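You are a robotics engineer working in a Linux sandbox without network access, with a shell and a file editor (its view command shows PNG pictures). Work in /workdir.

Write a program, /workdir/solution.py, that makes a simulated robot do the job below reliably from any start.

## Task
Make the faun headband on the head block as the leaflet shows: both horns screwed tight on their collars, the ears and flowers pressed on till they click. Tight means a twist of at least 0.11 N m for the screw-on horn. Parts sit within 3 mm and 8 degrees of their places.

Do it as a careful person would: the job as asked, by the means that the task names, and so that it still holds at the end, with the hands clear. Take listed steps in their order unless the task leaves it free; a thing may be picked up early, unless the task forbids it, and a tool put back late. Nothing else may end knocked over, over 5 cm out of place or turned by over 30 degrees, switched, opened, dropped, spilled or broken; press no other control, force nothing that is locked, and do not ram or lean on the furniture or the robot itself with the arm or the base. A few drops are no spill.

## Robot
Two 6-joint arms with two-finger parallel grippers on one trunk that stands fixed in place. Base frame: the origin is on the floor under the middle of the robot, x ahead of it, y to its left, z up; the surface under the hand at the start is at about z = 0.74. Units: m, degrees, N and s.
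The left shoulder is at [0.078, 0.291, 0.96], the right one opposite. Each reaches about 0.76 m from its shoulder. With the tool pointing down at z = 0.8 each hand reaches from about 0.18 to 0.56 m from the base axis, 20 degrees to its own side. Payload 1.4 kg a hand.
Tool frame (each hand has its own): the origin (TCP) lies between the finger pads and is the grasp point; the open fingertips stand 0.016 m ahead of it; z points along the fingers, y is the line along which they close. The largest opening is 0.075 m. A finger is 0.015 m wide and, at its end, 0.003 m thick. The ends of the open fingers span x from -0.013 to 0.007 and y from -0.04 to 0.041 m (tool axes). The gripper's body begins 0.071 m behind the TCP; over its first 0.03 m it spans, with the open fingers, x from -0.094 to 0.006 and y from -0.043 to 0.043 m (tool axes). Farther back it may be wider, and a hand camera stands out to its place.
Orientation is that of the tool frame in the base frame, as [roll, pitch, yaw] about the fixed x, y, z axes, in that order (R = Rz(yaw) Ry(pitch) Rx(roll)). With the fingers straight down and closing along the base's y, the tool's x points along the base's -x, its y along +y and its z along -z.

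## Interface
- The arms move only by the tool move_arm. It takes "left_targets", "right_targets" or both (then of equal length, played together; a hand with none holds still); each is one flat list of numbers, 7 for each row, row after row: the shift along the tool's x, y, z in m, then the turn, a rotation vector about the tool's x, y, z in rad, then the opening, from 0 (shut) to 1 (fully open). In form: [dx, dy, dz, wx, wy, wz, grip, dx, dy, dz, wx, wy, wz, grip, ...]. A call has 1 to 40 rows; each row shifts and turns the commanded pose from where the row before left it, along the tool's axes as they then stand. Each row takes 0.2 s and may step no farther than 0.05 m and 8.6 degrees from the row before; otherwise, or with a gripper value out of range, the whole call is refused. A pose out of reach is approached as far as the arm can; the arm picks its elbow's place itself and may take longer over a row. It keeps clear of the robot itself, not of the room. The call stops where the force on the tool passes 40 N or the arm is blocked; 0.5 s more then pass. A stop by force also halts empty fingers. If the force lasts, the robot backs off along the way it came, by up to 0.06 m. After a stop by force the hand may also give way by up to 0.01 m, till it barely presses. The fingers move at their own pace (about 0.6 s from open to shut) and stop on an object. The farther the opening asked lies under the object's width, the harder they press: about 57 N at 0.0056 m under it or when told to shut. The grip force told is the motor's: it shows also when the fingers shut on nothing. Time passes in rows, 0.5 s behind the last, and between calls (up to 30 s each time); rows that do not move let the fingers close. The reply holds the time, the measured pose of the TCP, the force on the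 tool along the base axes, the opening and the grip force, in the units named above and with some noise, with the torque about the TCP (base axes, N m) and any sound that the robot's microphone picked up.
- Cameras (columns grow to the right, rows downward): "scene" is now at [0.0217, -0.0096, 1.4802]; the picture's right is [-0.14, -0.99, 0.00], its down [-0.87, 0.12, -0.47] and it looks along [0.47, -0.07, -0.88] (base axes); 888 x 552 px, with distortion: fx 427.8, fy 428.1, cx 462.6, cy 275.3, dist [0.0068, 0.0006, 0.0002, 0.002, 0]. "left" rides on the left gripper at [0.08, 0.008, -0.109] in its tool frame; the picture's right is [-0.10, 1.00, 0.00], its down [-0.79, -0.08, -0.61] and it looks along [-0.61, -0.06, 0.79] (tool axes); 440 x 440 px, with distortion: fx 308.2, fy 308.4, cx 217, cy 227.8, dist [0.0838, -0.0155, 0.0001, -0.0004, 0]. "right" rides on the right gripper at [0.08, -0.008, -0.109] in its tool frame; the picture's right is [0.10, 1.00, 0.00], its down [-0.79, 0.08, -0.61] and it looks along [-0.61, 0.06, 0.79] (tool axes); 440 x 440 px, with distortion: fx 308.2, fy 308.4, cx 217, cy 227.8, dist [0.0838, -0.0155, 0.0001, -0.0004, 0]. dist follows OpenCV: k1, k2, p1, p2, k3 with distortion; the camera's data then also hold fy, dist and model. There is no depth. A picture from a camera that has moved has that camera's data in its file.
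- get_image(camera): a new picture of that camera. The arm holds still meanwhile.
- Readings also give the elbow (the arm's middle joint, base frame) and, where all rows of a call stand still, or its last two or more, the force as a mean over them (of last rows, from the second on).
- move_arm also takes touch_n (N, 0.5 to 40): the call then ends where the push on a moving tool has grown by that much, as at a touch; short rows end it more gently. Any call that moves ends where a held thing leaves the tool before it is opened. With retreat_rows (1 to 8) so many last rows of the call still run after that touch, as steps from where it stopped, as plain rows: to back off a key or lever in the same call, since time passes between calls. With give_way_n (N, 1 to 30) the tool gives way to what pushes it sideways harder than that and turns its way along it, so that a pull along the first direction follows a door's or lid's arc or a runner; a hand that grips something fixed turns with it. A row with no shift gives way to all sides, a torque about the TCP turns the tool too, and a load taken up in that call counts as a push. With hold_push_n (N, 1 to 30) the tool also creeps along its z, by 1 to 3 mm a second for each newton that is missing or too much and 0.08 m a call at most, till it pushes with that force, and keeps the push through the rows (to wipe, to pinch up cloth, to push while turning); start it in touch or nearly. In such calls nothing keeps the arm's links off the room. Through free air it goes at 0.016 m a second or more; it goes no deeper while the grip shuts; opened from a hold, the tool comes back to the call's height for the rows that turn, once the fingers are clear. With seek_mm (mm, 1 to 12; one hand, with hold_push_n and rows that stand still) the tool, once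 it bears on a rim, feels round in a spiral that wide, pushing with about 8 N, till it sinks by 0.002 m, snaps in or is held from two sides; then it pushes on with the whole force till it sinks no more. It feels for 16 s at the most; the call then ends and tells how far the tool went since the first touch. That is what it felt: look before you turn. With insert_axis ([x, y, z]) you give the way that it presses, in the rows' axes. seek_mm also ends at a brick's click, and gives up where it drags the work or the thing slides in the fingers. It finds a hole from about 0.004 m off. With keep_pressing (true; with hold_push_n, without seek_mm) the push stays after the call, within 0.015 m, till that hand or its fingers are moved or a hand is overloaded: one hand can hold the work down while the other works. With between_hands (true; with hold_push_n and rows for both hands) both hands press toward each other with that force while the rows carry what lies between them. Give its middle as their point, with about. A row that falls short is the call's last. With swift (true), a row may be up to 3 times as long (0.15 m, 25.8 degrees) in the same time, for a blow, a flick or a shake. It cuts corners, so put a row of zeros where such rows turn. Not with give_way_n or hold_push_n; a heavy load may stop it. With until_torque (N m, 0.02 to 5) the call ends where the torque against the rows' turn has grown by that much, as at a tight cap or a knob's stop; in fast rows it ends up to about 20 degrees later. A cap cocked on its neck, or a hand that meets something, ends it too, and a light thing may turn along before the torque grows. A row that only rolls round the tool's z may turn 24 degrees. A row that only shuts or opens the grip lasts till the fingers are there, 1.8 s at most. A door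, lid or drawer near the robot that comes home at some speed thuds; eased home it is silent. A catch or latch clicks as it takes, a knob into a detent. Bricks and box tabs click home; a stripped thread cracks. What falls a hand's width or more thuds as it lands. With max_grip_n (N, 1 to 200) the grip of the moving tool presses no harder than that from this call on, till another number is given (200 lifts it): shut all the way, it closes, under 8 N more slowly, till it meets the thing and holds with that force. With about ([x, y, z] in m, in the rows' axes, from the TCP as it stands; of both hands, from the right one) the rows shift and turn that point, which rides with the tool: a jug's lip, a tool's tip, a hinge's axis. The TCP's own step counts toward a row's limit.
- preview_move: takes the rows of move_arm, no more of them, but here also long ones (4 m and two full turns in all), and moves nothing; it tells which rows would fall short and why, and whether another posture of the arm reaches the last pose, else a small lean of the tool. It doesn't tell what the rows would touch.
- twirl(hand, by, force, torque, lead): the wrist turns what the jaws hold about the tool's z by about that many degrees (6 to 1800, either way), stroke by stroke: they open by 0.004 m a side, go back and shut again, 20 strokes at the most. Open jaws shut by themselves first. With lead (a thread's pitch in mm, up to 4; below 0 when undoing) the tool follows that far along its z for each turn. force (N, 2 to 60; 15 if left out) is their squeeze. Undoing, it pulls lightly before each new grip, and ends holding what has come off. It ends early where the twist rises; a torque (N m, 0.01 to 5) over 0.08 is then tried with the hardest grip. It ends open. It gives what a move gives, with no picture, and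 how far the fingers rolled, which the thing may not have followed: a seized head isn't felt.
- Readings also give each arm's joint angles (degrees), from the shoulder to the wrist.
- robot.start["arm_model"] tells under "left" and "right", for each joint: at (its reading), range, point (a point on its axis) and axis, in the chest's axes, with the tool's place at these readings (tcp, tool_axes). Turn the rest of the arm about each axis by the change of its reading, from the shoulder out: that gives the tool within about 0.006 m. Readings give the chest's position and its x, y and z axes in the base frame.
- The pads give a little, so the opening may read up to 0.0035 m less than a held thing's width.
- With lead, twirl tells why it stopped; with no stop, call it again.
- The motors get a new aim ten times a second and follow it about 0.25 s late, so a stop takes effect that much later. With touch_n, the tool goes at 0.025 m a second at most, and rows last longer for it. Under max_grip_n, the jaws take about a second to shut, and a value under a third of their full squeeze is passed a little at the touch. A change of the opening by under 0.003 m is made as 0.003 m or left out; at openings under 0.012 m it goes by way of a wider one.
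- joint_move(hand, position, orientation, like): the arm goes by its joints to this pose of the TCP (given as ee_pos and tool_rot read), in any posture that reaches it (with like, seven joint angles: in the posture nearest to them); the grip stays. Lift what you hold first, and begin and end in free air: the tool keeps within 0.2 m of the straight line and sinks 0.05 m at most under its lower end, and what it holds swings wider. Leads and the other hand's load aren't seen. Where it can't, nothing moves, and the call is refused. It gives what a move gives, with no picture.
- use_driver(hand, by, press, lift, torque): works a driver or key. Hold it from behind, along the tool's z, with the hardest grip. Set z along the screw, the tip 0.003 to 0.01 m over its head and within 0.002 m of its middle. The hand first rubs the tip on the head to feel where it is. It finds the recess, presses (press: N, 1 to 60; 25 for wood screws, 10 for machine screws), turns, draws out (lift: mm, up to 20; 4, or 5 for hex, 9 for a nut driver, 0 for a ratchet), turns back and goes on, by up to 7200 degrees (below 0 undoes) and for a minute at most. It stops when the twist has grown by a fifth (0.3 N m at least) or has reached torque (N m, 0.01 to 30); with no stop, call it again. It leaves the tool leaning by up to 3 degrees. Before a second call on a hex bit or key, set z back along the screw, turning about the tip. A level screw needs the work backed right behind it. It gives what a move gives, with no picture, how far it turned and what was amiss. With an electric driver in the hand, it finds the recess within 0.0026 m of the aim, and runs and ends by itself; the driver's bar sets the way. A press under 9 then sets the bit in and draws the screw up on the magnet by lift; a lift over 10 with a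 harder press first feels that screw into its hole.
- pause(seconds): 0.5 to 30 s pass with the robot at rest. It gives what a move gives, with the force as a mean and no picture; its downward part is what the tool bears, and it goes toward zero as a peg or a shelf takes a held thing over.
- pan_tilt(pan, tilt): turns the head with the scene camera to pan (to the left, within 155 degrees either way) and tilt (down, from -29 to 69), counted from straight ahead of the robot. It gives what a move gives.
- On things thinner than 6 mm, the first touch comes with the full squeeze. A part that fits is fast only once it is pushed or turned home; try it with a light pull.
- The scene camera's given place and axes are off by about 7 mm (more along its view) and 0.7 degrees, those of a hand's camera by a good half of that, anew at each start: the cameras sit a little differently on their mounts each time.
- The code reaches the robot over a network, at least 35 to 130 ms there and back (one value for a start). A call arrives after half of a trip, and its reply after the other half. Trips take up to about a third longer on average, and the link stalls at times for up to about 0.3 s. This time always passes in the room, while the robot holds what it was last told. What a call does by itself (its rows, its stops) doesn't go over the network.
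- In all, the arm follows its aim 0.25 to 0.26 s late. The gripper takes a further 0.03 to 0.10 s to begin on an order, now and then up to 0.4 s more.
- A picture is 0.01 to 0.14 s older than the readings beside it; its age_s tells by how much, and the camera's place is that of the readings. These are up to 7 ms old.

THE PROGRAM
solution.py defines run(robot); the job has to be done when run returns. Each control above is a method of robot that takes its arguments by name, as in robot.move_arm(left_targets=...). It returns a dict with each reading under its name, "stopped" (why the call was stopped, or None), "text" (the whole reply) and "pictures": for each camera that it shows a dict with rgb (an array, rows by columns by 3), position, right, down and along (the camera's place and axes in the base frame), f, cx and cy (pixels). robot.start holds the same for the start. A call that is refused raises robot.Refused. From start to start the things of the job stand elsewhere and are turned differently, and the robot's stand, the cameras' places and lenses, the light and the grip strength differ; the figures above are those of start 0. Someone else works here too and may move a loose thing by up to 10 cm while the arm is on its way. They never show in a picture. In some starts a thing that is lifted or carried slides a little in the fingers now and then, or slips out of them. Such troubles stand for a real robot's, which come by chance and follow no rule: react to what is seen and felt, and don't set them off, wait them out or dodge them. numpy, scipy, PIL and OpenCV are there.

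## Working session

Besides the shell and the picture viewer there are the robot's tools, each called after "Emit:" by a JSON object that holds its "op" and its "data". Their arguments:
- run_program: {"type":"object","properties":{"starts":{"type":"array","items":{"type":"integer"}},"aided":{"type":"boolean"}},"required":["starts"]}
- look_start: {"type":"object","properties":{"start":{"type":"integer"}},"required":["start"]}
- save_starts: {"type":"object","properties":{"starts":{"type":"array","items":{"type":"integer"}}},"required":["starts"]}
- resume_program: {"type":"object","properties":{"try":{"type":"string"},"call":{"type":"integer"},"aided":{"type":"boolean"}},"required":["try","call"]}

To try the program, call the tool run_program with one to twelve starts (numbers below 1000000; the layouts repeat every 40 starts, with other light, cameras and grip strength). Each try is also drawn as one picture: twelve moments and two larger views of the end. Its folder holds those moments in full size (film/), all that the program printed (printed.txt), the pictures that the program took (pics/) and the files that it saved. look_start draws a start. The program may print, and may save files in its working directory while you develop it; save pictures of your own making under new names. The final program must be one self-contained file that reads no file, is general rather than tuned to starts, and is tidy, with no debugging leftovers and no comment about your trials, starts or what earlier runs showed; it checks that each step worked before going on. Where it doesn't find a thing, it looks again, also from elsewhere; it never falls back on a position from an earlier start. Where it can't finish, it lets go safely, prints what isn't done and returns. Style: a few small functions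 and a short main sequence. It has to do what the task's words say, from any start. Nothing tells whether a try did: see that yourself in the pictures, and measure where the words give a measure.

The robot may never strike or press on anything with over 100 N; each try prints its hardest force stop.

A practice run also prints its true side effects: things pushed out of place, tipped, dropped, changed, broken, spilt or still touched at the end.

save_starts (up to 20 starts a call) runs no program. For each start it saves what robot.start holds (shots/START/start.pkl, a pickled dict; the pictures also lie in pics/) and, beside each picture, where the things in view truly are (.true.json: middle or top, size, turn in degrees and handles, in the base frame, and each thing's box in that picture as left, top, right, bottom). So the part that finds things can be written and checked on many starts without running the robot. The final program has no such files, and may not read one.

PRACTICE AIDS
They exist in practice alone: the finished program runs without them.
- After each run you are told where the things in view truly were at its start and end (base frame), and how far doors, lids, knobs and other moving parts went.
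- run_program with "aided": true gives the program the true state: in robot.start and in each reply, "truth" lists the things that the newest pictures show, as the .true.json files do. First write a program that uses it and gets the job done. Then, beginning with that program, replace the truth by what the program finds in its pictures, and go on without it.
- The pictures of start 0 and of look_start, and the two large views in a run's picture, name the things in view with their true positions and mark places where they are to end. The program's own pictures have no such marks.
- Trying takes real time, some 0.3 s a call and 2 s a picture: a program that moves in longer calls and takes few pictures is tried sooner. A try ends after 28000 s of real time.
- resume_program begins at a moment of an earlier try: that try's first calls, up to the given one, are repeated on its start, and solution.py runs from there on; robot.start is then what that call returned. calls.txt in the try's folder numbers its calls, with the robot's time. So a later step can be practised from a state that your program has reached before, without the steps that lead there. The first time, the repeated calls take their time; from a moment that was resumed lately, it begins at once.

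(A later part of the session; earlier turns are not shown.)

Emit:
{"op": "run_program", "data": {"starts": [47,208,49,50,51,52,53,54,55,56,57,58], "aided": true}}

```text
start 47: the program ran to its end; ended at 2510 s after 1067 calls; force stops 0; side effects: none; picture: runs/038_start47/film.png
truly, at the start (base frame, m): vine headband middle [0.435, 0.368, 0.815], turned -146.0 degrees; moss collar middle [0.607, -0.181, 0.754], turned 61.0 degrees; moss collar middle [0.33, -0.094, 0.75], turned 2.0 degrees; screw-on horn middle [0.505, -0.043, 0.761], turned 101.0 degrees; left faun ear middle [0.329, 0.236, 0.75], turned 81.0 degrees; screw-on horn middle [0.507, -0.192, 0.761], turned -168.0 degrees; right faun ear middle [0.384, -0.175, 0.754], turned -177.0 degrees; red rose middle [0.465, -0.242, 0.761], turned 6.0 degrees; white daisy middle [0.353, 0.512, 0.761], turned -168.0 degrees; white daisy middle [0.348, -0.024, 0.761], turned 144.0 degrees; pink rose middle [0.606, 0.255, 0.761], turned -21.0 degrees; pink rose middle [0.45, -0.03, 0.761], turned -96.0 degrees; yellow sunflower middle [0.527, 0.506, 0.761], turned 124.0 degrees; filling funnel middle [0.588, -0.5, 0.808], turned -90.0 degrees; head block middle [0.48, 0.125, 0.824], turned -90.0 degrees; headband board middle [0.48, 0.125, 0.754], turned -90.0 degrees
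truly, at the end (base frame, m): vine headband middle [0.461, 0.125, 0.855], turned -91.0 degrees; moss collar middle [0.48, 0.084, 0.907], turned -173.0 degrees; moss collar middle [0.481, 0.165, 0.907], turned 127.0 degrees; screw-on horn middle [0.486, 0.166, 0.949], turned -90.0 degrees; left faun ear middle [0.482, 0.239, 0.88], turned -91.0 degrees; screw-on horn middle [0.485, 0.084, 0.949], turned -91.0 degrees; right faun ear middle [0.48, 0.01, 0.88], turned -89.0 degrees; red rose middle [0.433, 0.125, 0.913], turned 19.0 degrees; white daisy middle [0.437, 0.159, 0.907], turned -142.0 degrees; white daisy middle [0.436, 0.091, 0.907], turned 131.0 degrees; pink rose middle [0.446, 0.191, 0.89], turned -48.0 degrees; pink rose middle [0.445, 0.059, 0.89], turned -53.0 degrees; yellow sunflower middle [0.48, 0.125, 0.919], turned 70.0 degrees; filling funnel middle [0.588, -0.5, 0.808], turned -90.0 degrees
The faun headband is made.

start 208: the program ran to its end; ended at 4188 s after 2044 calls; force stops 0; side effects: none; picture: runs/038_start208/film.png
truly, at the start (base frame, m): vine headband middle [0.477, 0.235, 0.811], turned -173.0 degrees; moss collar middle [0.181, -0.108, 0.75], turned -44.0 degrees; moss collar middle [0.374, -0.303, 0.754], turned -84.0 degrees; screw-on horn middle [0.429, -0.261, 0.761], turned 132.0 degrees; left faun ear middle [0.277, 0.194, 0.754], turned 17.0 degrees; screw-on horn middle [0.51, -0.399, 0.752], turned 85.0 degrees; right faun ear middle [0.4, -0.448, 0.754], turned -59.0 degrees; red rose middle [0.308, -0.487, 0.761], turned -171.0 degrees; white daisy middle [0.182, 0.246, 0.752], turned -107.0 degrees; white daisy middle [0.448, -0.21, 0.761], turned -67.0 degrees; pink rose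 middle [0.186, 0.363, 0.752], turned -100.0 degrees; pink rose middle [0.243, -0.426, 0.761], turned -58.0 degrees; yellow sunflower middle [0.265, 0.256, 0.761], turned 59.0 degrees; head block middle [0.33, -0.075, 0.824], turned -90.0 degrees; headband board middle [0.33, -0.075, 0.754], turned -90.0 degrees; headband leaflet middle [0.595, -0.074, 0.873], turned -92.0 degrees
truly, at the end (base frame, m): vine headband middle [0.311, -0.072, 0.855], turned -91.0 degrees; moss collar middle [0.331, -0.032, 0.907], turned -148.0 degrees; moss collar middle [0.329, -0.113, 0.907], turned -176.0 degrees; screw-on horn middle [0.336, -0.031, 0.949], turned -90.0 degrees; left faun ear middle [0.332, 0.042, 0.88], turned -90.0 degrees; screw-on horn middle [0.335, -0.113, 0.949], turned -90.0 degrees; right faun ear middle [0.33, -0.187, 0.88], turned -88.0 degrees; red rose middle [0.283, -0.071, 0.913], turned 4.0 degrees; white daisy middle [0.287, -0.038, 0.907], turned 77.0 degrees; white daisy middle [0.286, -0.105, 0.907], turned -149.0 degrees; pink rose middle [0.297, -0.006, 0.89], turned 81.0 degrees; pink rose middle [0.294, -0.138, 0.89], turned 106.0 degrees; yellow sunflower middle [0.33, -0.072, 0.919], turned -50.0 degrees; dial thermometer middle [0.438, -0.605, 0.801], turned -90.0 degrees; filling funnel middle [0.438, -0.7, 0.808], turned -90.0 degrees; cup rack middle [0.55, -0.67, 0.783], turned -90.0 degrees
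left collar: no hand reaches it
left collar: no hand reaches it
left collar: no hand reaches it
left collar: it is not where it was
The faun headband is made.

start 49: the program ran to its end; ended at 2873 s after 1223 calls; force stops 0; side effects: none; picture: runs/038_start49/film.png
truly, at the start (base frame, m): vine headband middle [0.485, 0.395, 0.815], turned -25.0 degrees; moss collar middle [0.28, -0.072, 0.75], turned -123.0 degrees; screw-on horn middle [0.471, -0.216, 0.761], turned 178.0 degrees; left faun ear middle [0.413, 0.514, 0.754], turned -169.0 degrees; screw-on horn middle [0.478, 0.003, 0.761], turned -53.0 degrees; right faun ear middle [0.395, -0.095, 0.756], turned 79.0 degrees; red rose middle [0.296, -0.236, 0.761], turned 130.0 degrees; white daisy middle [0.288, 0.56, 0.752], turned 179.0 degrees; white daisy middle [0.398, -0.181, 0.761], turned 105.0 degrees; pink rose middle [0.534, 0.271, 0.761], turned 159.0 degrees; pink rose middle [0.657, -0.178, 0.751], turned 108.0 degrees; yellow sunflower middle [0.413, 0.28, 0.761], turned -147.0 degrees; head block middle [0.43, 0.125, 0.824], turned -90.0 degrees; headband board middle [0.43, 0.125, 0.754], turned -90.0 degrees
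truly, at the end (base frame, m): vine headband middle [0.411, 0.126, 0.855], turned -90.0 degrees; moss collar middle [0.431, 0.085, 0.907], turned 92.0 degrees; moss collar middle [0.432, 0.167, 0.907], turned -125.0 degrees; screw-on horn middle [0.436, 0.085, 0.949], turned -92.0 degrees; left faun ear middle [0.432, 0.24, 0.88], turned -91.0 degrees; screw-on horn middle [0.436, 0.167, 0.949], turned -91.0 degrees; right faun ear middle [0.431, 0.011, 0.88], turned -89.0 degrees; red rose middle [0.384, 0.126, 0.913], turned 140.0 degrees; white daisy middle [0.387, 0.16, 0.907], turned -164.0 degrees; white daisy middle [0.387, 0.092, 0.907], turned 167.0 degrees; pink rose middle [0.396, 0.192, 0.89], turned 166.0 degrees; pink rose middle [0.395, 0.06, 0.89], turned -54.0 degrees; yellow sunflower middle [0.431, 0.126, 0.919], turned -107.0 degrees; filling funnel middle [0.538, -0.5, 0.808], turned -90.0 degrees; dial thermometer middle [0.538, -0.405, 0.801], turned -90.0 degrees; brown pellet cup middle [0.535, -0.62, 0.779], turned -90.0 degrees
left ear: the fingers missed it
left pink rose: it is not where it was
The faun headband is made.

start 50: the program ran to its end; ended at 2640 s after 1082 calls; force stops 0; side effects: none; picture: runs/038_start50/film.png
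truly, at the start (base frame, m): vine headband middle [0.485, 0.23, 0.815], turned -90.0 degrees; moss collar middle [0.282, 0.121, 0.75], turned 58.0 degrees; moss collar middle [0.395, -0.219, 0.754], turned 68.0 degrees; screw-on horn middle [0.47, -0.408, 0.761], turned 87.0 degrees; left faun ear middle [0.4, 0.127, 0.754], turned -121.0 degrees; screw-on horn middle [0.485, -0.188, 0.761], turned -66.0 degrees; right faun ear middle [0.307, -0.302, 0.754], turned -48.0 degrees; red rose middle [0.551, -0.328, 0.761], turned 45.0 degrees; white daisy middle [0.399, 0.295, 0.761], turned 35.0 degrees; white daisy middle [0.297, -0.082, 0.761], turned 117.0 degrees; pink rose middle [0.297, 0.322, 0.761], turned 19.0 degrees; pink rose middle [0.303, -0.397, 0.761], turned -17.0 degrees; yellow sunflower middle [0.375, 0.379, 0.761], turned 41.0 degrees; head block middle [0.43, -0.025, 0.824], turned -90.0 degrees; headband board middle [0.43, -0.025, 0.754], turned -90.0 degrees
truly, at the end (base frame, m): vine headband middle [0.411, -0.024, 0.855], turned -91.0 degrees; moss collar middle [0.432, 0.016, 0.907], turned -13.0 degrees; moss collar middle [0.431, -0.065, 0.907], turned 43.0 degrees; screw-on horn middle [0.435, -0.066, 0.949], turned -89.0 degrees; left faun ear middle [0.433, 0.09, 0.88], turned -93.0 degrees; screw-on horn middle [0.436, 0.016, 0.949], turned -93.0 degrees; right faun ear middle [0.431, -0.139, 0.88], turned -87.0 degrees; red rose middle [0.384, -0.024, 0.913], turned 68.0 degrees; white daisy middle [0.387, 0.01, 0.907], turned -25.0 degrees; white daisy middle [0.386, -0.058, 0.907], turned 173.0 degrees; pink rose middle [0.396, 0.042, 0.89], turned -129.0 degrees; pink rose middle [0.395, -0.09, 0.89], turned 132.0 degrees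; yellow sunflower middle [0.431, -0.025, 0.919], turned -42.0 degrees; dial thermometer middle [0.538, -0.555, 0.801], turned -90.0 degrees; filling funnel middle [0.538, -0.65, 0.808], turned -90.0 degrees
left ear: the right arm was stopped in row 7 (right hand): the held thing left the tool; the commanded pose is now the measured one
The faun headband is made.

start 51: the program ran to its end; ended at 2727 s after 1146 calls; force stops 0; side effects: none; picture: runs/038_start51/film.png
truly, at the start (base frame, m): vine headband middle [0.348, 0.359, 0.811], turned -168.0 degrees; moss collar middle [0.37, 0.1, 0.754], turned -105.0 degrees; moss collar middle [0.298, -0.163, 0.754], turned 70.0 degrees; screw-on horn middle [0.555, -0.137, 0.761], turned 48.0 degrees; left faun ear middle [0.552, 0.185, 0.754], turned -81.0 degrees; screw-on horn middle [0.271, -0.321, 0.755], turned -146.0 degrees; right faun ear middle [0.516, -0.323, 0.754], turned 38.0 degrees; red rose middle [0.3, 0.0, 0.761], turned 127.0 degrees; white daisy middle [0.301, 0.069, 0.761], turned -138.0 degrees; white daisy middle [0.456, -0.414, 0.761], turned -43.0 degrees; pink rose middle [0.55, 0.064, 0.761], turned -38.0 degrees; pink rose middle [0.428, -0.36, 0.761], turned 121.0 degrees; yellow sunflower middle [0.467, 0.272, 0.761], turned 50.0 degrees; head block middle [0.43, -0.025, 0.824], turned -90.0 degrees; headband board middle [0.43, -0.025, 0.754], turned -90.0 degrees
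truly, at the end (base frame, m): vine headband middle [0.411, -0.025, 0.855], turned -91.0 degrees; moss collar middle [0.431, 0.015, 0.907], turned -19.0 degrees; moss collar middle [0.43, -0.065, 0.907], turned 154.0 degrees; screw-on horn middle [0.437, 0.016, 0.949], turned -93.0 degrees; left faun ear middle [0.432, 0.09, 0.88], turned -90.0 degrees; screw-on horn middle [0.435, -0.066, 0.949], turned -91.0 degrees; right faun ear middle [0.43, -0.14, 0.88], turned -89.0 degrees; red rose middle [0.384, -0.024, 0.913], turned 111.0 degrees; white daisy middle [0.387, 0.01, 0.907], turned 122.0 degrees; white daisy middle [0.386, -0.058, 0.907], turned 24.0 degrees; pink rose middle [0.397, 0.041, 0.89], turned -37.0 degrees; pink rose middle [0.395, -0.091, 0.89], turned 148.0 degrees; yellow sunflower middle [0.431, -0.025, 0.919], turned -12.0 degrees; dial thermometer middle [0.538, -0.555, 0.801], turned -90.0 degrees; filling funnel middle [0.538, -0.65, 0.808], turned -90.0 degrees
left collar: it is not where it was
The faun headband is made.

start 52: the program ran to its end; ended at 2758 s after 1161 calls; force stops 0; side effects: none; picture: runs/038_start52/film.png
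truly, at the start (base frame, m): vine headband middle [0.46, 0.302, 0.815], turned 80.0 degrees; moss collar middle [0.569, -0.139, 0.752], turned -90.0 degrees; moss collar middle [0.413, -0.342, 0.754], turned 136.0 degrees; screw-on horn middle [0.562, 0.093, 0.762], turned 62.0 degrees; left faun ear middle [0.368, 0.423, 0.754], turned 118.0 degrees; screw-on horn middle [0.527, -0.262, 0.761], turned -19.0 degrees; right faun ear middle [0.433, -0.218, 0.754], turned 42.0 degrees; red rose middle [0.499, -0.341, 0.761], turned -4.0 degrees; white daisy middle [0.496, 0.156, 0.761], turned 80.0 degrees; white daisy middle [0.387, -0.107, 0.761], turned 38.0 degrees; pink rose middle [0.28, -0.134, 0.752], turned 49.0 degrees; pink rose middle [0.317, 0.113, 0.761], turned 16.0 degrees; yellow sunflower middle [0.309, -0.025, 0.761], turned 121.0 degrees; head block middle [0.43, 0.025, 0.824], turned -90.0 degrees; headband board middle [0.43, 0.025, 0.754], turned -90.0 degrees
truly, at the end (base frame, m): vine headband middle [0.412, 0.025, 0.855], turned -90.0 degrees; moss collar middle [0.431, 0.066, 0.907], turned -30.0 degrees; moss collar middle [0.43, -0.016, 0.907], turned -170.0 degrees; screw-on horn middle [0.436, 0.066, 0.949], turned -92.0 degrees; left faun ear middle [0.431, 0.14, 0.88], turned -90.0 degrees; screw-on horn middle [0.436, -0.015, 0.949], turned -87.0 degrees; right faun ear middle [0.431, -0.089, 0.88], turned -90.0 degrees; red rose middle [0.384, 0.025, 0.913], turned 121.0 degrees; white daisy middle [0.387, 0.059, 0.907], turned -148.0 degrees; white daisy middle [0.387, -0.009, 0.907], turned 26.0 degrees; pink rose middle [0.396, -0.041, 0.89], turned 12.0 degrees; pink rose middle [0.396, 0.091, 0.89], turned 27.0 degrees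; yellow sunflower middle [0.431, 0.025, 0.919], turned 39.0 degrees; dial thermometer middle [0.538, -0.505, 0.801], turned -90.0 degrees; filling funnel middle [0.538, -0.6, 0.808], turned -90.0 degrees; brown pellet cup middle [0.535, -0.72, 0.779], turned -90.0 degrees
The faun headband is made.

start 53: the program ran to its end; ended at 2934 s after 1234 calls; force stops 0; side effects: none; picture: runs/038_start53/film.png
truly, at the start (base frame, m): vine headband middle [0.503, 0.428, 0.815], turned 156.0 degrees; moss collar middle [0.563, -0.189, 0.754], turned 82.0 degrees; moss collar middle [0.415, -0.16, 0.754], turned -13.0 degrees; screw-on horn middle [0.291, 0.001, 0.752], turned -41.0 degrees; left faun ear middle [0.334, 0.215, 0.751], turned 95.0 degrees; screw-on horn middle [0.333, -0.34, 0.756], turned 69.0 degrees; right faun ear middle [0.548, -0.314, 0.754], turned -102.0 degrees; red rose middle [0.332, -0.19, 0.751], turned 83.0 degrees; white daisy middle [0.627, 0.319, 0.752], turned -15.0 degrees; white daisy middle [0.331, 0.112, 0.752], turned -121.0 degrees; pink rose middle [0.452, 0.305, 0.761], turned -107.0 degrees; pink rose middle [0.456, -0.304, 0.761], turned 121.0 degrees; yellow sunflower middle [0.353, 0.36, 0.761], turned 86.0 degrees; dial thermometer middle [0.588, -0.505, 0.801], turned -90.0 degrees; head block middle [0.48, 0.025, 0.824], turned -90.0 degrees; headband board middle [0.48, 0.025, 0.754], turned -90.0 degrees
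truly, at the end (base frame, m): vine headband middle [0.461, 0.025, 0.855], turned -90.0 degrees; moss collar middle [0.481, -0.016, 0.907], turned 48.0 degrees; moss collar middle [0.482, 0.066, 0.907], turned -84.0 degrees; screw-on horn middle [0.486, 0.066, 0.949], turned -92.0 degrees; left faun ear middle [0.482, 0.14, 0.88], turned -91.0 degrees; screw-on horn middle [0.486, -0.016, 0.949], turned -92.0 degrees; right faun ear middle [0.479, -0.089, 0.88], turned -91.0 degrees; red rose middle [0.434, 0.026, 0.913], turned 154.0 degrees; white daisy middle [0.437, 0.06, 0.907], turned 10.0 degrees; white daisy middle [0.436, -0.008, 0.907], turned 114.0 degrees; pink rose middle [0.446, 0.092, 0.89], turned 120.0 degrees; pink rose middle [0.445, -0.04, 0.89], turned 133.0 degrees; yellow sunflower middle [0.481, 0.025, 0.919], turned 136.0 degrees; dial thermometer middle [0.588, -0.505, 0.801], turned -90.0 degrees; filling funnel middle [0.588, -0.6, 0.808], turned -90.0 degrees
left collar: it is not where it was
The faun headband is made.

start 54: the program ran to its end; ended at 2789 s after 1149 calls; force stops 0; side effects: none; picture: runs/038_start54/film.png
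truly, at the start (base frame, m): vine headband middle [0.437, 0.221, 0.815], turned -176.0 degrees; moss collar middle [0.353, -0.308, 0.754], turned 131.0 degrees; moss collar middle [0.241, -0.245, 0.752], turned -93.0 degrees; screw-on horn middle [0.426, -0.251, 0.761], turned 164.0 degrees; left faun ear middle [0.271, 0.418, 0.75], turned 8.0 degrees; screw-on horn middle [0.357, -0.42, 0.761], turned 77.0 degrees; right faun ear middle [0.508, -0.346, 0.753], turned 15.0 degrees; red rose middle [0.432, -0.402, 0.761], turned -118.0 degrees; white daisy middle [0.252, 0.27, 0.761], turned -178.0 degrees; white daisy middle [0.285, -0.42, 0.761], turned 41.0 degrees; pink rose middle [0.232, 0.175, 0.751], turned 152.0 degrees; pink rose middle [0.338, -0.145, 0.761], turned 112.0 degrees; yellow sunflower middle [0.417, 0.113, 0.761], turned -54.0 degrees; head block middle [0.38, -0.025, 0.824], turned -90.0 degrees; headband board middle [0.38, -0.025, 0.754], turned -90.0 degrees; dial thermometer middle [0.488, -0.555, 0.801], turned -90.0 degrees
truly, at the end (base frame, m): vine headband middle [0.361, -0.025, 0.855], turned -90.0 degrees; moss collar middle [0.381, -0.066, 0.907], turned -45.0 degrees; moss collar middle [0.381, 0.016, 0.907], turned -31.0 degrees; screw-on horn middle [0.386, 0.016, 0.949], turned -93.0 degrees; left faun ear middle [0.381, 0.09, 0.88], turned -89.0 degrees; screw-on horn middle [0.386, -0.066, 0.949], turned -91.0 degrees; right faun ear middle [0.381, -0.139, 0.88], turned -89.0 degrees; red rose middle [0.334, -0.025, 0.913], turned -91.0 degrees; white daisy middle [0.337, 0.009, 0.907], turned 121.0 degrees; white daisy middle [0.337, -0.059, 0.907], turned 139.0 degrees; pink rose middle [0.346, 0.041, 0.89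], turned -89.0 degrees; pink rose middle [0.346, -0.091, 0.89], turned 114.0 degrees; yellow sunflower middle [0.381, -0.025, 0.919], turned -79.0 degrees; dial thermometer middle [0.488, -0.555, 0.801], turned -90.0 degrees; filling funnel middle [0.488, -0.65, 0.808], turned -90.0 degrees
left ear: the left arm was stopped in row 6 (left hand): the held thing left the tool; the commanded pose is now the measured one
sunflower: it is not where it was
The faun headband is made.

start 55: the program ran to its end; ended at 3097 s after 1231 calls; force stops 0; side effects: none; picture: runs/038_start55/film.png
truly, at the start (base frame, m): vine headband middle [0.461, 0.263, 0.815], turned 110.0 degrees; moss collar middle [0.257, -0.045, 0.754], turned 80.0 degrees; moss collar middle [0.367, -0.322, 0.754], turned 81.0 degrees; screw-on horn middle [0.497, -0.206, 0.761], turned -56.0 degrees; left faun ear middle [0.288, 0.163, 0.754], turned -8.0 degrees; screw-on horn middle [0.351, -0.558, 0.752], turned 52.0 degrees; right faun ear middle [0.409, -0.428, 0.754], turned 122.0 degrees; red rose middle [0.237, -0.1, 0.752], turned -135.0 degrees; white daisy middle [0.358, 0.296, 0.761], turned -105.0 degrees; white daisy middle [0.26, -0.168, 0.761], turned 86.0 degrees; pink rose middle [0.361, 0.143, 0.761], turned -13.0 degrees; pink rose middle [0.226, -0.395, 0.753], turned 92.0 degrees; yellow sunflower middle [0.229, 0.042, 0.754], turned -77.0 degrees; head block middle [0.38, -0.075, 0.824], turned -90.0 degrees; headband board middle [0.38, -0.075, 0.754], turned -90.0 degrees; headband leaflet middle [0.656, -0.12, 0.873], turned -90.0 degrees
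truly, at the end (base frame, m): vine headband middle [0.361, -0.074, 0.855], turned -91.0 degrees; moss collar middle [0.381, -0.035, 0.907], turned -36.0 degrees; moss collar middle [0.379, -0.115, 0.907], turned 36.0 degrees; screw-on horn middle [0.386, -0.034, 0.949], turned -93.0 degrees; left faun ear middle [0.383, 0.04, 0.88], turned -92.0 degrees; screw-on horn middle [0.385, -0.116, 0.949], turned -93.0 degrees; right faun ear middle [0.38, -0.189, 0.88], turned -88.0 degrees; red rose middle [0.333, -0.074, 0.913], turned -87.0 degrees; white daisy middle [0.337, -0.04, 0.907], turned -180.0 degrees; white daisy middle [0.336, -0.108, 0.907], turned 122.0 degrees; pink rose middle [0.347, -0.008, 0.89], turned 0.0 degrees; pink rose middle [0.344, -0.14, 0.89], turned 25.0 degrees; yellow sunflower middle [0.38, -0.075, 0.919], turned 126.0 degrees; dial thermometer middle [0.488, -0.605, 0.801], turned -90.0 degrees; filling funnel middle [0.488, -0.7, 0.808], turned -90.0 degrees
The faun headband is made.

start 56: the program ran to its end; ended at 4134 s after 1578 calls; force stops 0; side effects: none; picture: runs/038_start56/film.png
truly, at the start (base frame, m): vine headband middle [0.451, 0.463, 0.811], turned -92.0 degrees; moss collar middle [0.452, 0.236, 0.754], turned -123.0 degrees; moss collar middle [0.285, -0.22, 0.751], turned 173.0 degrees; screw-on horn middle [0.572, -0.184, 0.758], turned -100.0 degrees; left faun ear middle [0.344, 0.504, 0.751], turned -130.0 degrees; screw-on horn middle [0.333, -0.151, 0.761], turned -173.0 degrees; right faun ear middle [0.323, -0.358, 0.748], turned 25.0 degrees; red rose middle [0.405, -0.326, 0.761], turned 125.0 degrees; white daisy middle [0.616, 0.231, 0.752], turned -34.0 degrees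; white daisy middle [0.382, -0.253, 0.761], turned 60.0 degrees; pink rose middle [0.529, 0.344, 0.761], turned 92.0 degrees; pink rose middle [0.353, -0.09, 0.761], turned -59.0 degrees; yellow sunflower middle [0.541, 0.273, 0.761], turned 17.0 degrees; head block middle [0.43, 0.075, 0.824], turned -90.0 degrees; headband board middle [0.43, 0.075, 0.754], turned -90.0 degrees
truly, at the end (base frame, m): vine headband middle [0.411, 0.075, 0.855], turned -90.0 degrees; moss collar middle [0.431, 0.115, 0.907], turned -127.0 degrees; moss collar middle [0.43, 0.034, 0.907], turned 135.0 degrees; screw-on horn middle [0.436, 0.034, 0.949], turned -92.0 degrees; left faun ear middle [0.431, 0.19, 0.88], turned -91.0 degrees; screw-on horn middle [0.436, 0.116, 0.949], turned -92.0 degrees; right faun ear middle [0.431, -0.04, 0.88], turned -90.0 degrees; red rose middle [0.384, 0.075, 0.913], turned 110.0 degrees; white daisy middle [0.616, 0.231, 0.752], turned -34.0 degrees; white daisy middle [0.387, 0.109, 0.907], turned -159.0 degrees; pink rose middle [0.396, 0.141, 0.89], turned 65.0 degrees; pink rose middle [0.396, 0.009, 0.89], turned -91.0 degrees; yellow sunflower middle [0.431, 0.075, 0.919], turned 5.0 degrees; dial thermometer middle [0.538, -0.455, 0.801], turned -90.0 degrees; filling funnel middle [0.538, -0.55, 0.808], turned -90.0 degrees; brown pellet cup middle [0.535, -0.67, 0.779], turned -90.0 degrees
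right ear: the right arm was stopped in row 7 (right hand): the held thing left the tool; the commanded pose is now the measured one
left daisy: it is not where it was
right daisy: it is nowhere to be seen
right daisy: it is nowhere to be seen
right daisy: it is nowhere to be seen
right daisy: it is not where it was
right daisy: it is nowhere to be seen
right daisy: it is not where it was
right daisy: it is nowhere to be seen
right daisy: it is nowhere to be seen
right daisy: it is not where it was
right daisy: it is nowhere to be seen
right daisy: it is nowhere to be seen
right daisy: it is nowhere to be seen
right daisy: it is nowhere to be seen
right daisy: it is nowhere to be seen
right daisy: it is not where it was
right daisy: it is nowhere to be seen
FAILED Trouble('the right daisy could not be fitted')
The faun headband is made.

start 57: the program ran to its end; ended at 2841 s after 1228 calls; force stops 0; side effects: none; picture: runs/038_start57/film.png
truly, at the start (base frame, m): vine headband middle [0.503, 0.376, 0.815], turned 93.0 degrees; moss collar middle [0.351, -0.108, 0.754], turned 85.0 degrees; moss collar middle [0.382, -0.177, 0.754], turned 135.0 degrees; screw-on horn middle [0.484, -0.081, 0.761], turned -4.0 degrees; left faun ear middle [0.384, 0.496, 0.752], turned -120.0 degrees; screw-on horn middle [0.409, -0.27, 0.761], turned 17.0 degrees; right faun ear middle [0.449, -0.189, 0.754], turned -43.0 degrees; red rose middle [0.495, -0.024, 0.761], turned -6.0 degrees; white daisy middle [0.261, 0.354, 0.761], turned -70.0 degrees; white daisy middle [0.527, -0.185, 0.752], turned 100.0 degrees; pink rose middle [0.356, 0.344, 0.761], turned 13.0 degrees; pink rose middle [0.23, -0.102, 0.751], turned -28.0 degrees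; yellow sunflower middle [0.258, 0.045, 0.761], turned 100.0 degrees; head block middle [0.38, 0.075, 0.824], turned -90.0 degrees; dial thermometer middle [0.488, -0.455, 0.801], turned -90.0 degrees; headband board middle [0.38, 0.075, 0.754], turned -90.0 degrees
truly, at the end (base frame, m): vine headband middle [0.361, 0.076, 0.855], turned -90.0 degrees; moss collar middle [0.381, 0.117, 0.907], turned 99.0 degrees; moss collar middle [0.38, 0.035, 0.907], turned 97.0 degrees; screw-on horn middle [0.386, 0.116, 0.949], turned -92.0 degrees; left faun ear middle [0.381, 0.19, 0.88], turned -90.0 degrees; screw-on horn middle [0.386, 0.035, 0.949], turned -88.0 degrees; right faun ear middle [0.381, -0.039, 0.88], turned -89.0 degrees; red rose middle [0.334, 0.076, 0.913], turned 11.0 degrees; white daisy middle [0.337, 0.11, 0.907], turned 166.0 degrees; white daisy middle [0.336, 0.042, 0.907], turned 108.0 degrees; pink rose middle [0.346, 0.142, 0.89], turned -22.0 degrees; pink rose middle [0.345, 0.01, 0.89], turned -128.0 degrees; yellow sunflower middle [0.381, 0.076, 0.919], turned -9.0 degrees; dial thermometer middle [0.488, -0.455, 0.801], turned -90.0 degrees; filling funnel middle [0.488, -0.55, 0.808], turned -90.0 degrees; brown pellet cup middle [0.485, -0.67, 0.779], turned -90.0 degrees
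The faun headband is made.

start 58: the program ran to its end; ended at 3566 s after 1505 calls; force stops 0; side effects: none; picture: runs/038_start58/film.png
truly, at the start (base frame, m): vine headband middle [0.431, 0.205, 0.811], turned -3.0 degrees; moss collar middle [0.402, 0.117, 0.754], turned -153.0 degrees; moss collar middle [0.541, -0.32, 0.754], turned 161.0 degrees; screw-on horn middle [0.577, -0.183, 0.761], turned 8.0 degrees; left faun ear middle [0.422, 0.379, 0.754], turned -113.0 degrees; screw-on horn middle [0.48, -0.352, 0.761], turned 115.0 degrees; right faun ear middle [0.501, -0.182, 0.756], turned -168.0 degrees; red rose middle [0.405, -0.197, 0.761], turned 163.0 degrees; white daisy middle [0.447, -0.27, 0.761], turned 12.0 degrees; pink rose middle [0.743, 0.268, 0.751], turned -112.0 degrees; pink rose middle [0.416, -0.069, 0.761], turned -162.0 degrees; yellow sunflower middle [0.522, 0.371, 0.761], turned 151.0 degrees; head block middle [0.53, 0.025, 0.824], turned -90.0 degrees; headband board middle [0.53, 0.025, 0.754], turned -90.0 degrees
truly, at the end (base frame, m): vine headband middle [0.511, 0.026, 0.855], turned -92.0 degrees; moss collar middle [0.531, 0.067, 0.907], turned -94.0 degrees; moss collar middle [0.529, -0.015, 0.907], turned 173.0 degrees; screw-on horn middle [0.537, 0.067, 0.949], turned -92.0 degrees; left faun ear middle [0.536, 0.14, 0.88], turned -97.0 degrees; screw-on horn middle [0.534, -0.015, 0.949], turned -92.0 degrees; right faun ear middle [0.527, -0.089, 0.88], turned -92.0 degrees; red rose middle [0.483, 0.027, 0.913], turned 143.0 degrees; white daisy middle [0.487, 0.061, 0.907], turned 151.0 degrees; white daisy middle [0.485, -0.007, 0.907], turned 149.0 degrees; pink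 rose middle [0.497, 0.093, 0.89], turned 94.0 degrees; pink rose middle [0.494, -0.039, 0.89], turned -71.0 degrees; yellow sunflower middle [0.53, 0.026, 0.919], turned 98.0 degrees
left ear: it is not where it was
left ear: it is not where it was
left ear: it is nowhere to be seen
left ear: it is nowhere to be seen
left ear: it is nowhere to be seen
right daisy: it does not go onto its pin
The faun headband is made.
```

```bash
cd /workdir; for s in 47 208 49 50 51 52 53 54 55 56 57 58; do echo -n "$s:$(grep -c 'heard.*snap' runs/038_start$s/log.txt) "; done; echo; grep -n "adopt\|PRINT" runs/038_start56/log.txt | grep -n -i "daisy" | cut -c1-230 | head -50
```

```text
47:16 208:16 49:16 50:16 51:16 52:16 53:16 54:16 55:16 56:14 57:16 58:16 
1:1:[  16.8 c8]  adopt [('headband', 453.0, 462.0, 811.0, 4)] missing ['left collar', 'right collar', 'left horn', 'right horn', 'left ear', 'right ear', 'left pink rose', 'right pink rose', 'left daisy', 'right daisy', 'sunflower
2:2:[  16.8 c8]  adopt [('left collar', 459.0, 233.0, 758.0, 12), ('right collar', 291.0, -225.0, 756.0, 17), ('right horn', 580.0, -190.0, 758.0, 104), ('left horn', 339.0, -155.0, 761.0, 100), ('left ear', 349.0, 498.0, 752.0, 9
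3:18:[ 134.9 c48]  adopt [] missing ['right daisy'] top 0
4:19:[ 134.9 c48]  adopt [('left daisy', 624.0, 219.0, 757.0, 139)] missing [] top 0.24
22:673:[2299.3 c923]  adopt [] missing ['left daisy', 'red rose'] top 0.18
23:674:[2299.3 c923] PRINT left daisy: it is not where it was ['pick_up', 'inspect']
24:676:[2305.9 c925]  adopt [] missing ['left daisy', 'red rose'] top 0
25:677:[2305.9 c925]  adopt [('red rose', 404.0, -326.0, 758.0, 12)] missing ['left daisy'] top 0.53
26:679:[2314.5 c927]  adopt [] missing ['left daisy'] top 0
27:680:[2314.5 c927]  adopt [] missing ['left daisy'] top 0.09
28:682:[2321.1 c929]  adopt [] missing ['left daisy'] top 0
29:683:[2321.1 c929]  adopt [] missing ['left daisy'] top 0.16
30:685:[2327.4 c931]  adopt [] missing ['left daisy'] top 0
31:686:[2327.4 c931]  adopt [] missing ['left daisy'] top 0.16
32:688:[2338.6 c935]  adopt [] missing ['left daisy'] top 0
33:689:[2338.6 c935]  adopt [] missing ['left daisy'] top 0.12
34:691:[2348.7 c938]  adopt [] missing ['left daisy'] top 0
35:692:[2348.7 c938]  adopt [] missing ['left daisy'] top 0.06
36:694:[2357.9 c941]  adopt [] missing ['left daisy'] top 0
37:695:[2357.9 c941]  adopt [] missing ['left daisy'] top 0.4
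38:697:[2366.3 c944]  adopt [] missing ['left daisy'] top 0
39:698:[2366.3 c944]  adopt [] missing ['left daisy'] top 0.15
40:700:[2374.1 c947]  adopt [] missing ['left daisy'] top 0
41:701:[2374.1 c947]  adopt [] missing ['left daisy'] top 0.22
42:704:[2384.4 c951]  adopt [('left daisy', 378.0, -257.0, 757.0, 2)] missing ['right daisy'] top 0.72
43:707:[2393.7 c955]  adopt [('left daisy', 378.0, -257.0, 757.0, 2)] missing ['right daisy'] top 0.68
44:769:[2512.7 c1014]  adopt [] missing ['right daisy'] top 0
45:770:[2512.7 c1014]  adopt [] missing ['right daisy'] top 0.17
46:772:[2520.0 c1016]  adopt [] missing ['right daisy'] top 0
47:773:[2520.0 c1016]  adopt [] missing ['right daisy'] top 0.09
48:775:[2525.8 c1018]  adopt [] missing ['right daisy'] top 0
49:776:[2525.8 c1018]  adopt [] missing ['right daisy'] top 0.17
50:778:[2531.8 c1020]  adopt [] missing ['right daisy'] top 0
51:779:[2531.8 c1020]  adopt [] missing ['right daisy'] top 0.13
52:781:[2542.9 c1024]  adopt [] missing ['right daisy'] top 0
53:782:[2542.9 c1024]  adopt [] missing ['right daisy'] top 0.15
54:784:[2552.4 c1027]  adopt [] missing ['right daisy'] top 0
55:785:[2552.4 c1027]  adopt [] missing ['right daisy'] top 0.07
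56:787:[2561.6 c1030]  adopt [] missing ['right daisy'] top 0
57:788:[2561.6 c1030]  adopt [] missing ['right daisy'] top 0.17
58:790:[2569.8 c1033]  adopt [] missing ['right daisy'] top 0
59:791:[2569.8 c1033]  adopt [] missing ['right daisy'] top 0.15
60:793:[2577.6 c1036]  adopt [] missing ['right daisy'] top 0
61:794:[2577.6 c1036]  adopt [] missing ['right daisy'] top 0.11
62:797:[2590.1 c1041]  adopt [('sunflower', 550.0, 266.0, 757.0, 5)] missing ['right daisy'] top 0.61
63:800:[2605.1 c1046]  adopt [('red rose', 406.0, -327.0, 757.0, 2)] missing ['right daisy'] top 0.81
64:801:[2605.1 c1046] PRINT right daisy: it is nowhere to be seen ['search']
65:803:[2609.9 c1048]  adopt [] missing ['right daisy'] top 0
66:804:[2609.9 c1048]  adopt [] missing ['right daisy'] top 0.2
67:806:[2617.7 c1050]  adopt [] missing ['right daisy'] top 0
```

```bash
cd /workdir && ls runs/038_start56 | grep "f.jpg" | head -30 | tr '\n' ' '; ls runs/038_start56/pics | head -5; grep -n "pic[0-9]* scene" runs/038_start56/log.txt | cut -c1-60 | head
```

```text
o001f.jpg o020f.jpg o205f.jpg o268f.jpg o269f.jpg o270f.jpg o271f.jpg o272f.jpg o273f.jpg o274f.jpg o275f.jpg o276f.jpg o300f.jpg o301f.jpg o302f.jpg o303f.jpg o304f.jpg o305f.jpg o306f.jpg o307f.jpg o308f.jpg o313f.jpg o314f.jpg o315f.jpg o316f.jpg o317f.jpg o318f.jpg o319f.jpg o320f.jpg o321f.jpg 000_left.json
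000_left.png
000_right.json
000_right.png
000_scene.json
514:[1877.5 c740]  pic205 scene fix [ 0.   0.   0.  -0.5  0.
675:[2305.9 c925]  pic268 scene fix [-0.   0.   0.  -0.   0.
768:[2512.7 c1014]  pic300 scene fix [-0.  -0.   0.   0.  -0
802:[2609.9 c1048]  pic313 scene fix [ 0.   0.   0.  -0.1  0
836:[2711.7 c1081]  pic326 scene fix [ 0.  0. -0. -0.  0.  0
870:[2813.0 c1114]  pic339 scene fix [-0.  0. -0. -0.  0.  0
877:[2841.6 c1121]  pic342 scene fix [ 0.  0. -0. -0.  0.  0
911:[2944.1 c1154]  pic355 scene fix [ 0. -0. -0.  0.  0.  0
939:[3020.4 c1178]  pic365 scene fix [ 0. -0. -0.  0.  0.  0
973:[3120.4 c1211]  pic378 scene fix [ 0. -0. -0.  0.  0.  0
```

```bash
cd /workdir; ls runs/038_start56 | head -50; ls runs/038_start56 | wc -l; wc -l src/*.py; cat src/06x_find.py
```

```text
calls.txt
ck1012.pkl
ck124.pkl
ck1526.pkl
ck1574.pkl
ck163.pkl
ck363.pkl
ck48.pkl
ck612.pkl
ck716.pkl
ck81.pkl
ck835.pkl
ck878.pkl
ck918.pkl
film
film.png
lk1.pkl
lk10.pkl
lk100.pkl
lk101.pkl
lk102.pkl
lk103.pkl
lk104.pkl
lk105.pkl
lk106.pkl
lk107.pkl
lk108.pkl
lk109.pkl
lk11.pkl
lk110.pkl
lk111.pkl
lk112.pkl
lk113.pkl
lk114.pkl
lk115.pkl
lk116.pkl
lk117.pkl
lk118.pkl
lk119.pkl
lk12.pkl
lk120.pkl
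lk121.pkl
lk122.pkl
lk123.pkl
lk124.pkl
lk125.pkl
lk126.pkl
lk127.pkl
lk128.pkl
lk129.pkl
1192
    93 src/01_geometry.py
    83 src/02_shape.py
    62 src/03_kin.py
   123 src/04_models.py
    89 src/05_belief.py
   238 src/06_vision.py
    72 src/06x_find.py
   238 src/07_arm.py
   182 src/08_parts.py
    85 src/09_space.py
   262 src/10_bench.py
   190 src/11_plan.py
   413 src/12_make.py
    14 src/13_run.py
  2144 total


# ---------------------------------------------------------------- finding loose things

Find = namedtuple('Find', 'score kind pose')
CONVINCING = 0.2


def footing(shape, T):
    """How high the lowest point of a thing is over the board or the table, and how a twist changes that."""
    points = apply(T, shape.skin)
    heights = points[:, 2] + np.clip(3 * (abs(points[:, :2]) - BOARD_HALF + 3).max(1), 0, BOARD_THICK)
    return heights.min(), np.r_[np.cross(shape.skin[heights.argmin()], T[2, :3]), T[2, :3]]


def ground(board, at):
    """The point of the board or the table under a point."""
    x, y, _ = apply(inverse(board), at)
    return apply(board, (x, y, 0 if (np.abs((x, y)) < BOARD_HALF).all() else -BOARD_THICK))


def leads(view, board, kind):
    """Points of the table where a kind of part may lie."""
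    height = board[2, 3] + (70 if kind.shape is BAND else 12)
    x, y, _ = np.moveaxis(apply(inverse(board), view.plane(height)), -1, 0)
    painted = view.paint(view.solids)
    free = ((painted == 0) | (painted == NUMBER['board'])) & (abs(y + 20) < 495) & (abs(x - 25) < 237)
    table = view.tones[free & (painted == 0)]
    if len(table) > 0.2 * free.sum():
        free = free * contrast_of(view.tones, np.median(table, axis=0))
    size = min(kind.shape.radius, 35) * view.f[0] / (1.2 * (view.eye[2] - board[2, 3]))
    pixels = view.blobs(set(kind.shape.colours) - {'steel', 'green'}, free, size, 14)
    return [ground(board, view.at_height(pixel, height)) for pixel in pixels]


def best(finds, count):
    return sorted(finds, key=lambda find: -find.score)[:count]


def guesses(views, kind, at, reach):
    """For each side that a part may lie on, the poses near a point in which its colours meet the views best."""
    shifts, finds = lattice((reach, reach, 3 * (len(views) > 1)), 1.5) * (1, 1, 3), []
    hidden = [view.covered(view.solids, at) for view in views]
    for down in kind.downs:
        poses = kind.lying(down, at)
        scores = np.mean([view.match(kind.shape, poses, shifts, mask) for view, mask in zip(views, hidden)], axis=0)
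        finds += best([Find(row.max(), kind, shift(shifts[row.argmax()]) @ T) for row, T in zip(scores, poses)], 2)
    return finds


def refine(views, board, find):
    """Pulls the outline of a thing on the table onto all views at once, each of which may be slightly shifted."""
    shape, T, step = find.kind.shape, find.pose, np.zeros(6 + 3 * len(views))
    doubt = adjoint(shift(shape.centre)) @ spread(15, 6) @ adjoint(shift(shape.centre)).T
    stiffness = block_diag(np.linalg.inv(doubt), np.eye(3 * len(views)) / 2)
    for reach in min(shape.radius / 5, 8) * 0.8 ** np.arange(8):
        height, slope = footing(shape, inverse(board) @ T)
        slope = np.r_[slope, 0 * step[6:]]
        weight, drive, shares = stiffness + np.outer(slope, slope), -stiffness @ step - slope * height, []
        places = [shift(aside) @ T for aside in step[6:].reshape(-1, 3)]
        for view, place, own in zip(views, places, np.eye(len(views))):
            outline = view.outline(shape, place, view.solids)
            if outline.lengths.sum() > 15:
                offsets, trust, share = view.edges(outline, max(reach * view.f[0] / np.linalg.norm(view.eye - T[:3, 3]), 2.5))
                rows = np.c_[outline.rows, np.kron(own, outline.rows[:, 3:] @ T[:3, :3].T)]
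                weight, drive = weight + rows.T * trust @ rows, drive + rows.T @ (trust * offsets)
                shares.append(share)
        move = np.linalg.solve(weight, drive)
        step, T = step + move, T @ from_twist(move[:6])
    colours = [view.match(shape, [place], np.zeros((1, 3)), view.covered(view.solids, apply(T, shape.centre)))
               for view, place in zip(views, places)]
    return Find((np.mean(colours) + 0.2 + 0.1 * (T[2, 2] > 0.9)) * min(shares, default=0), find.kind, T)
```

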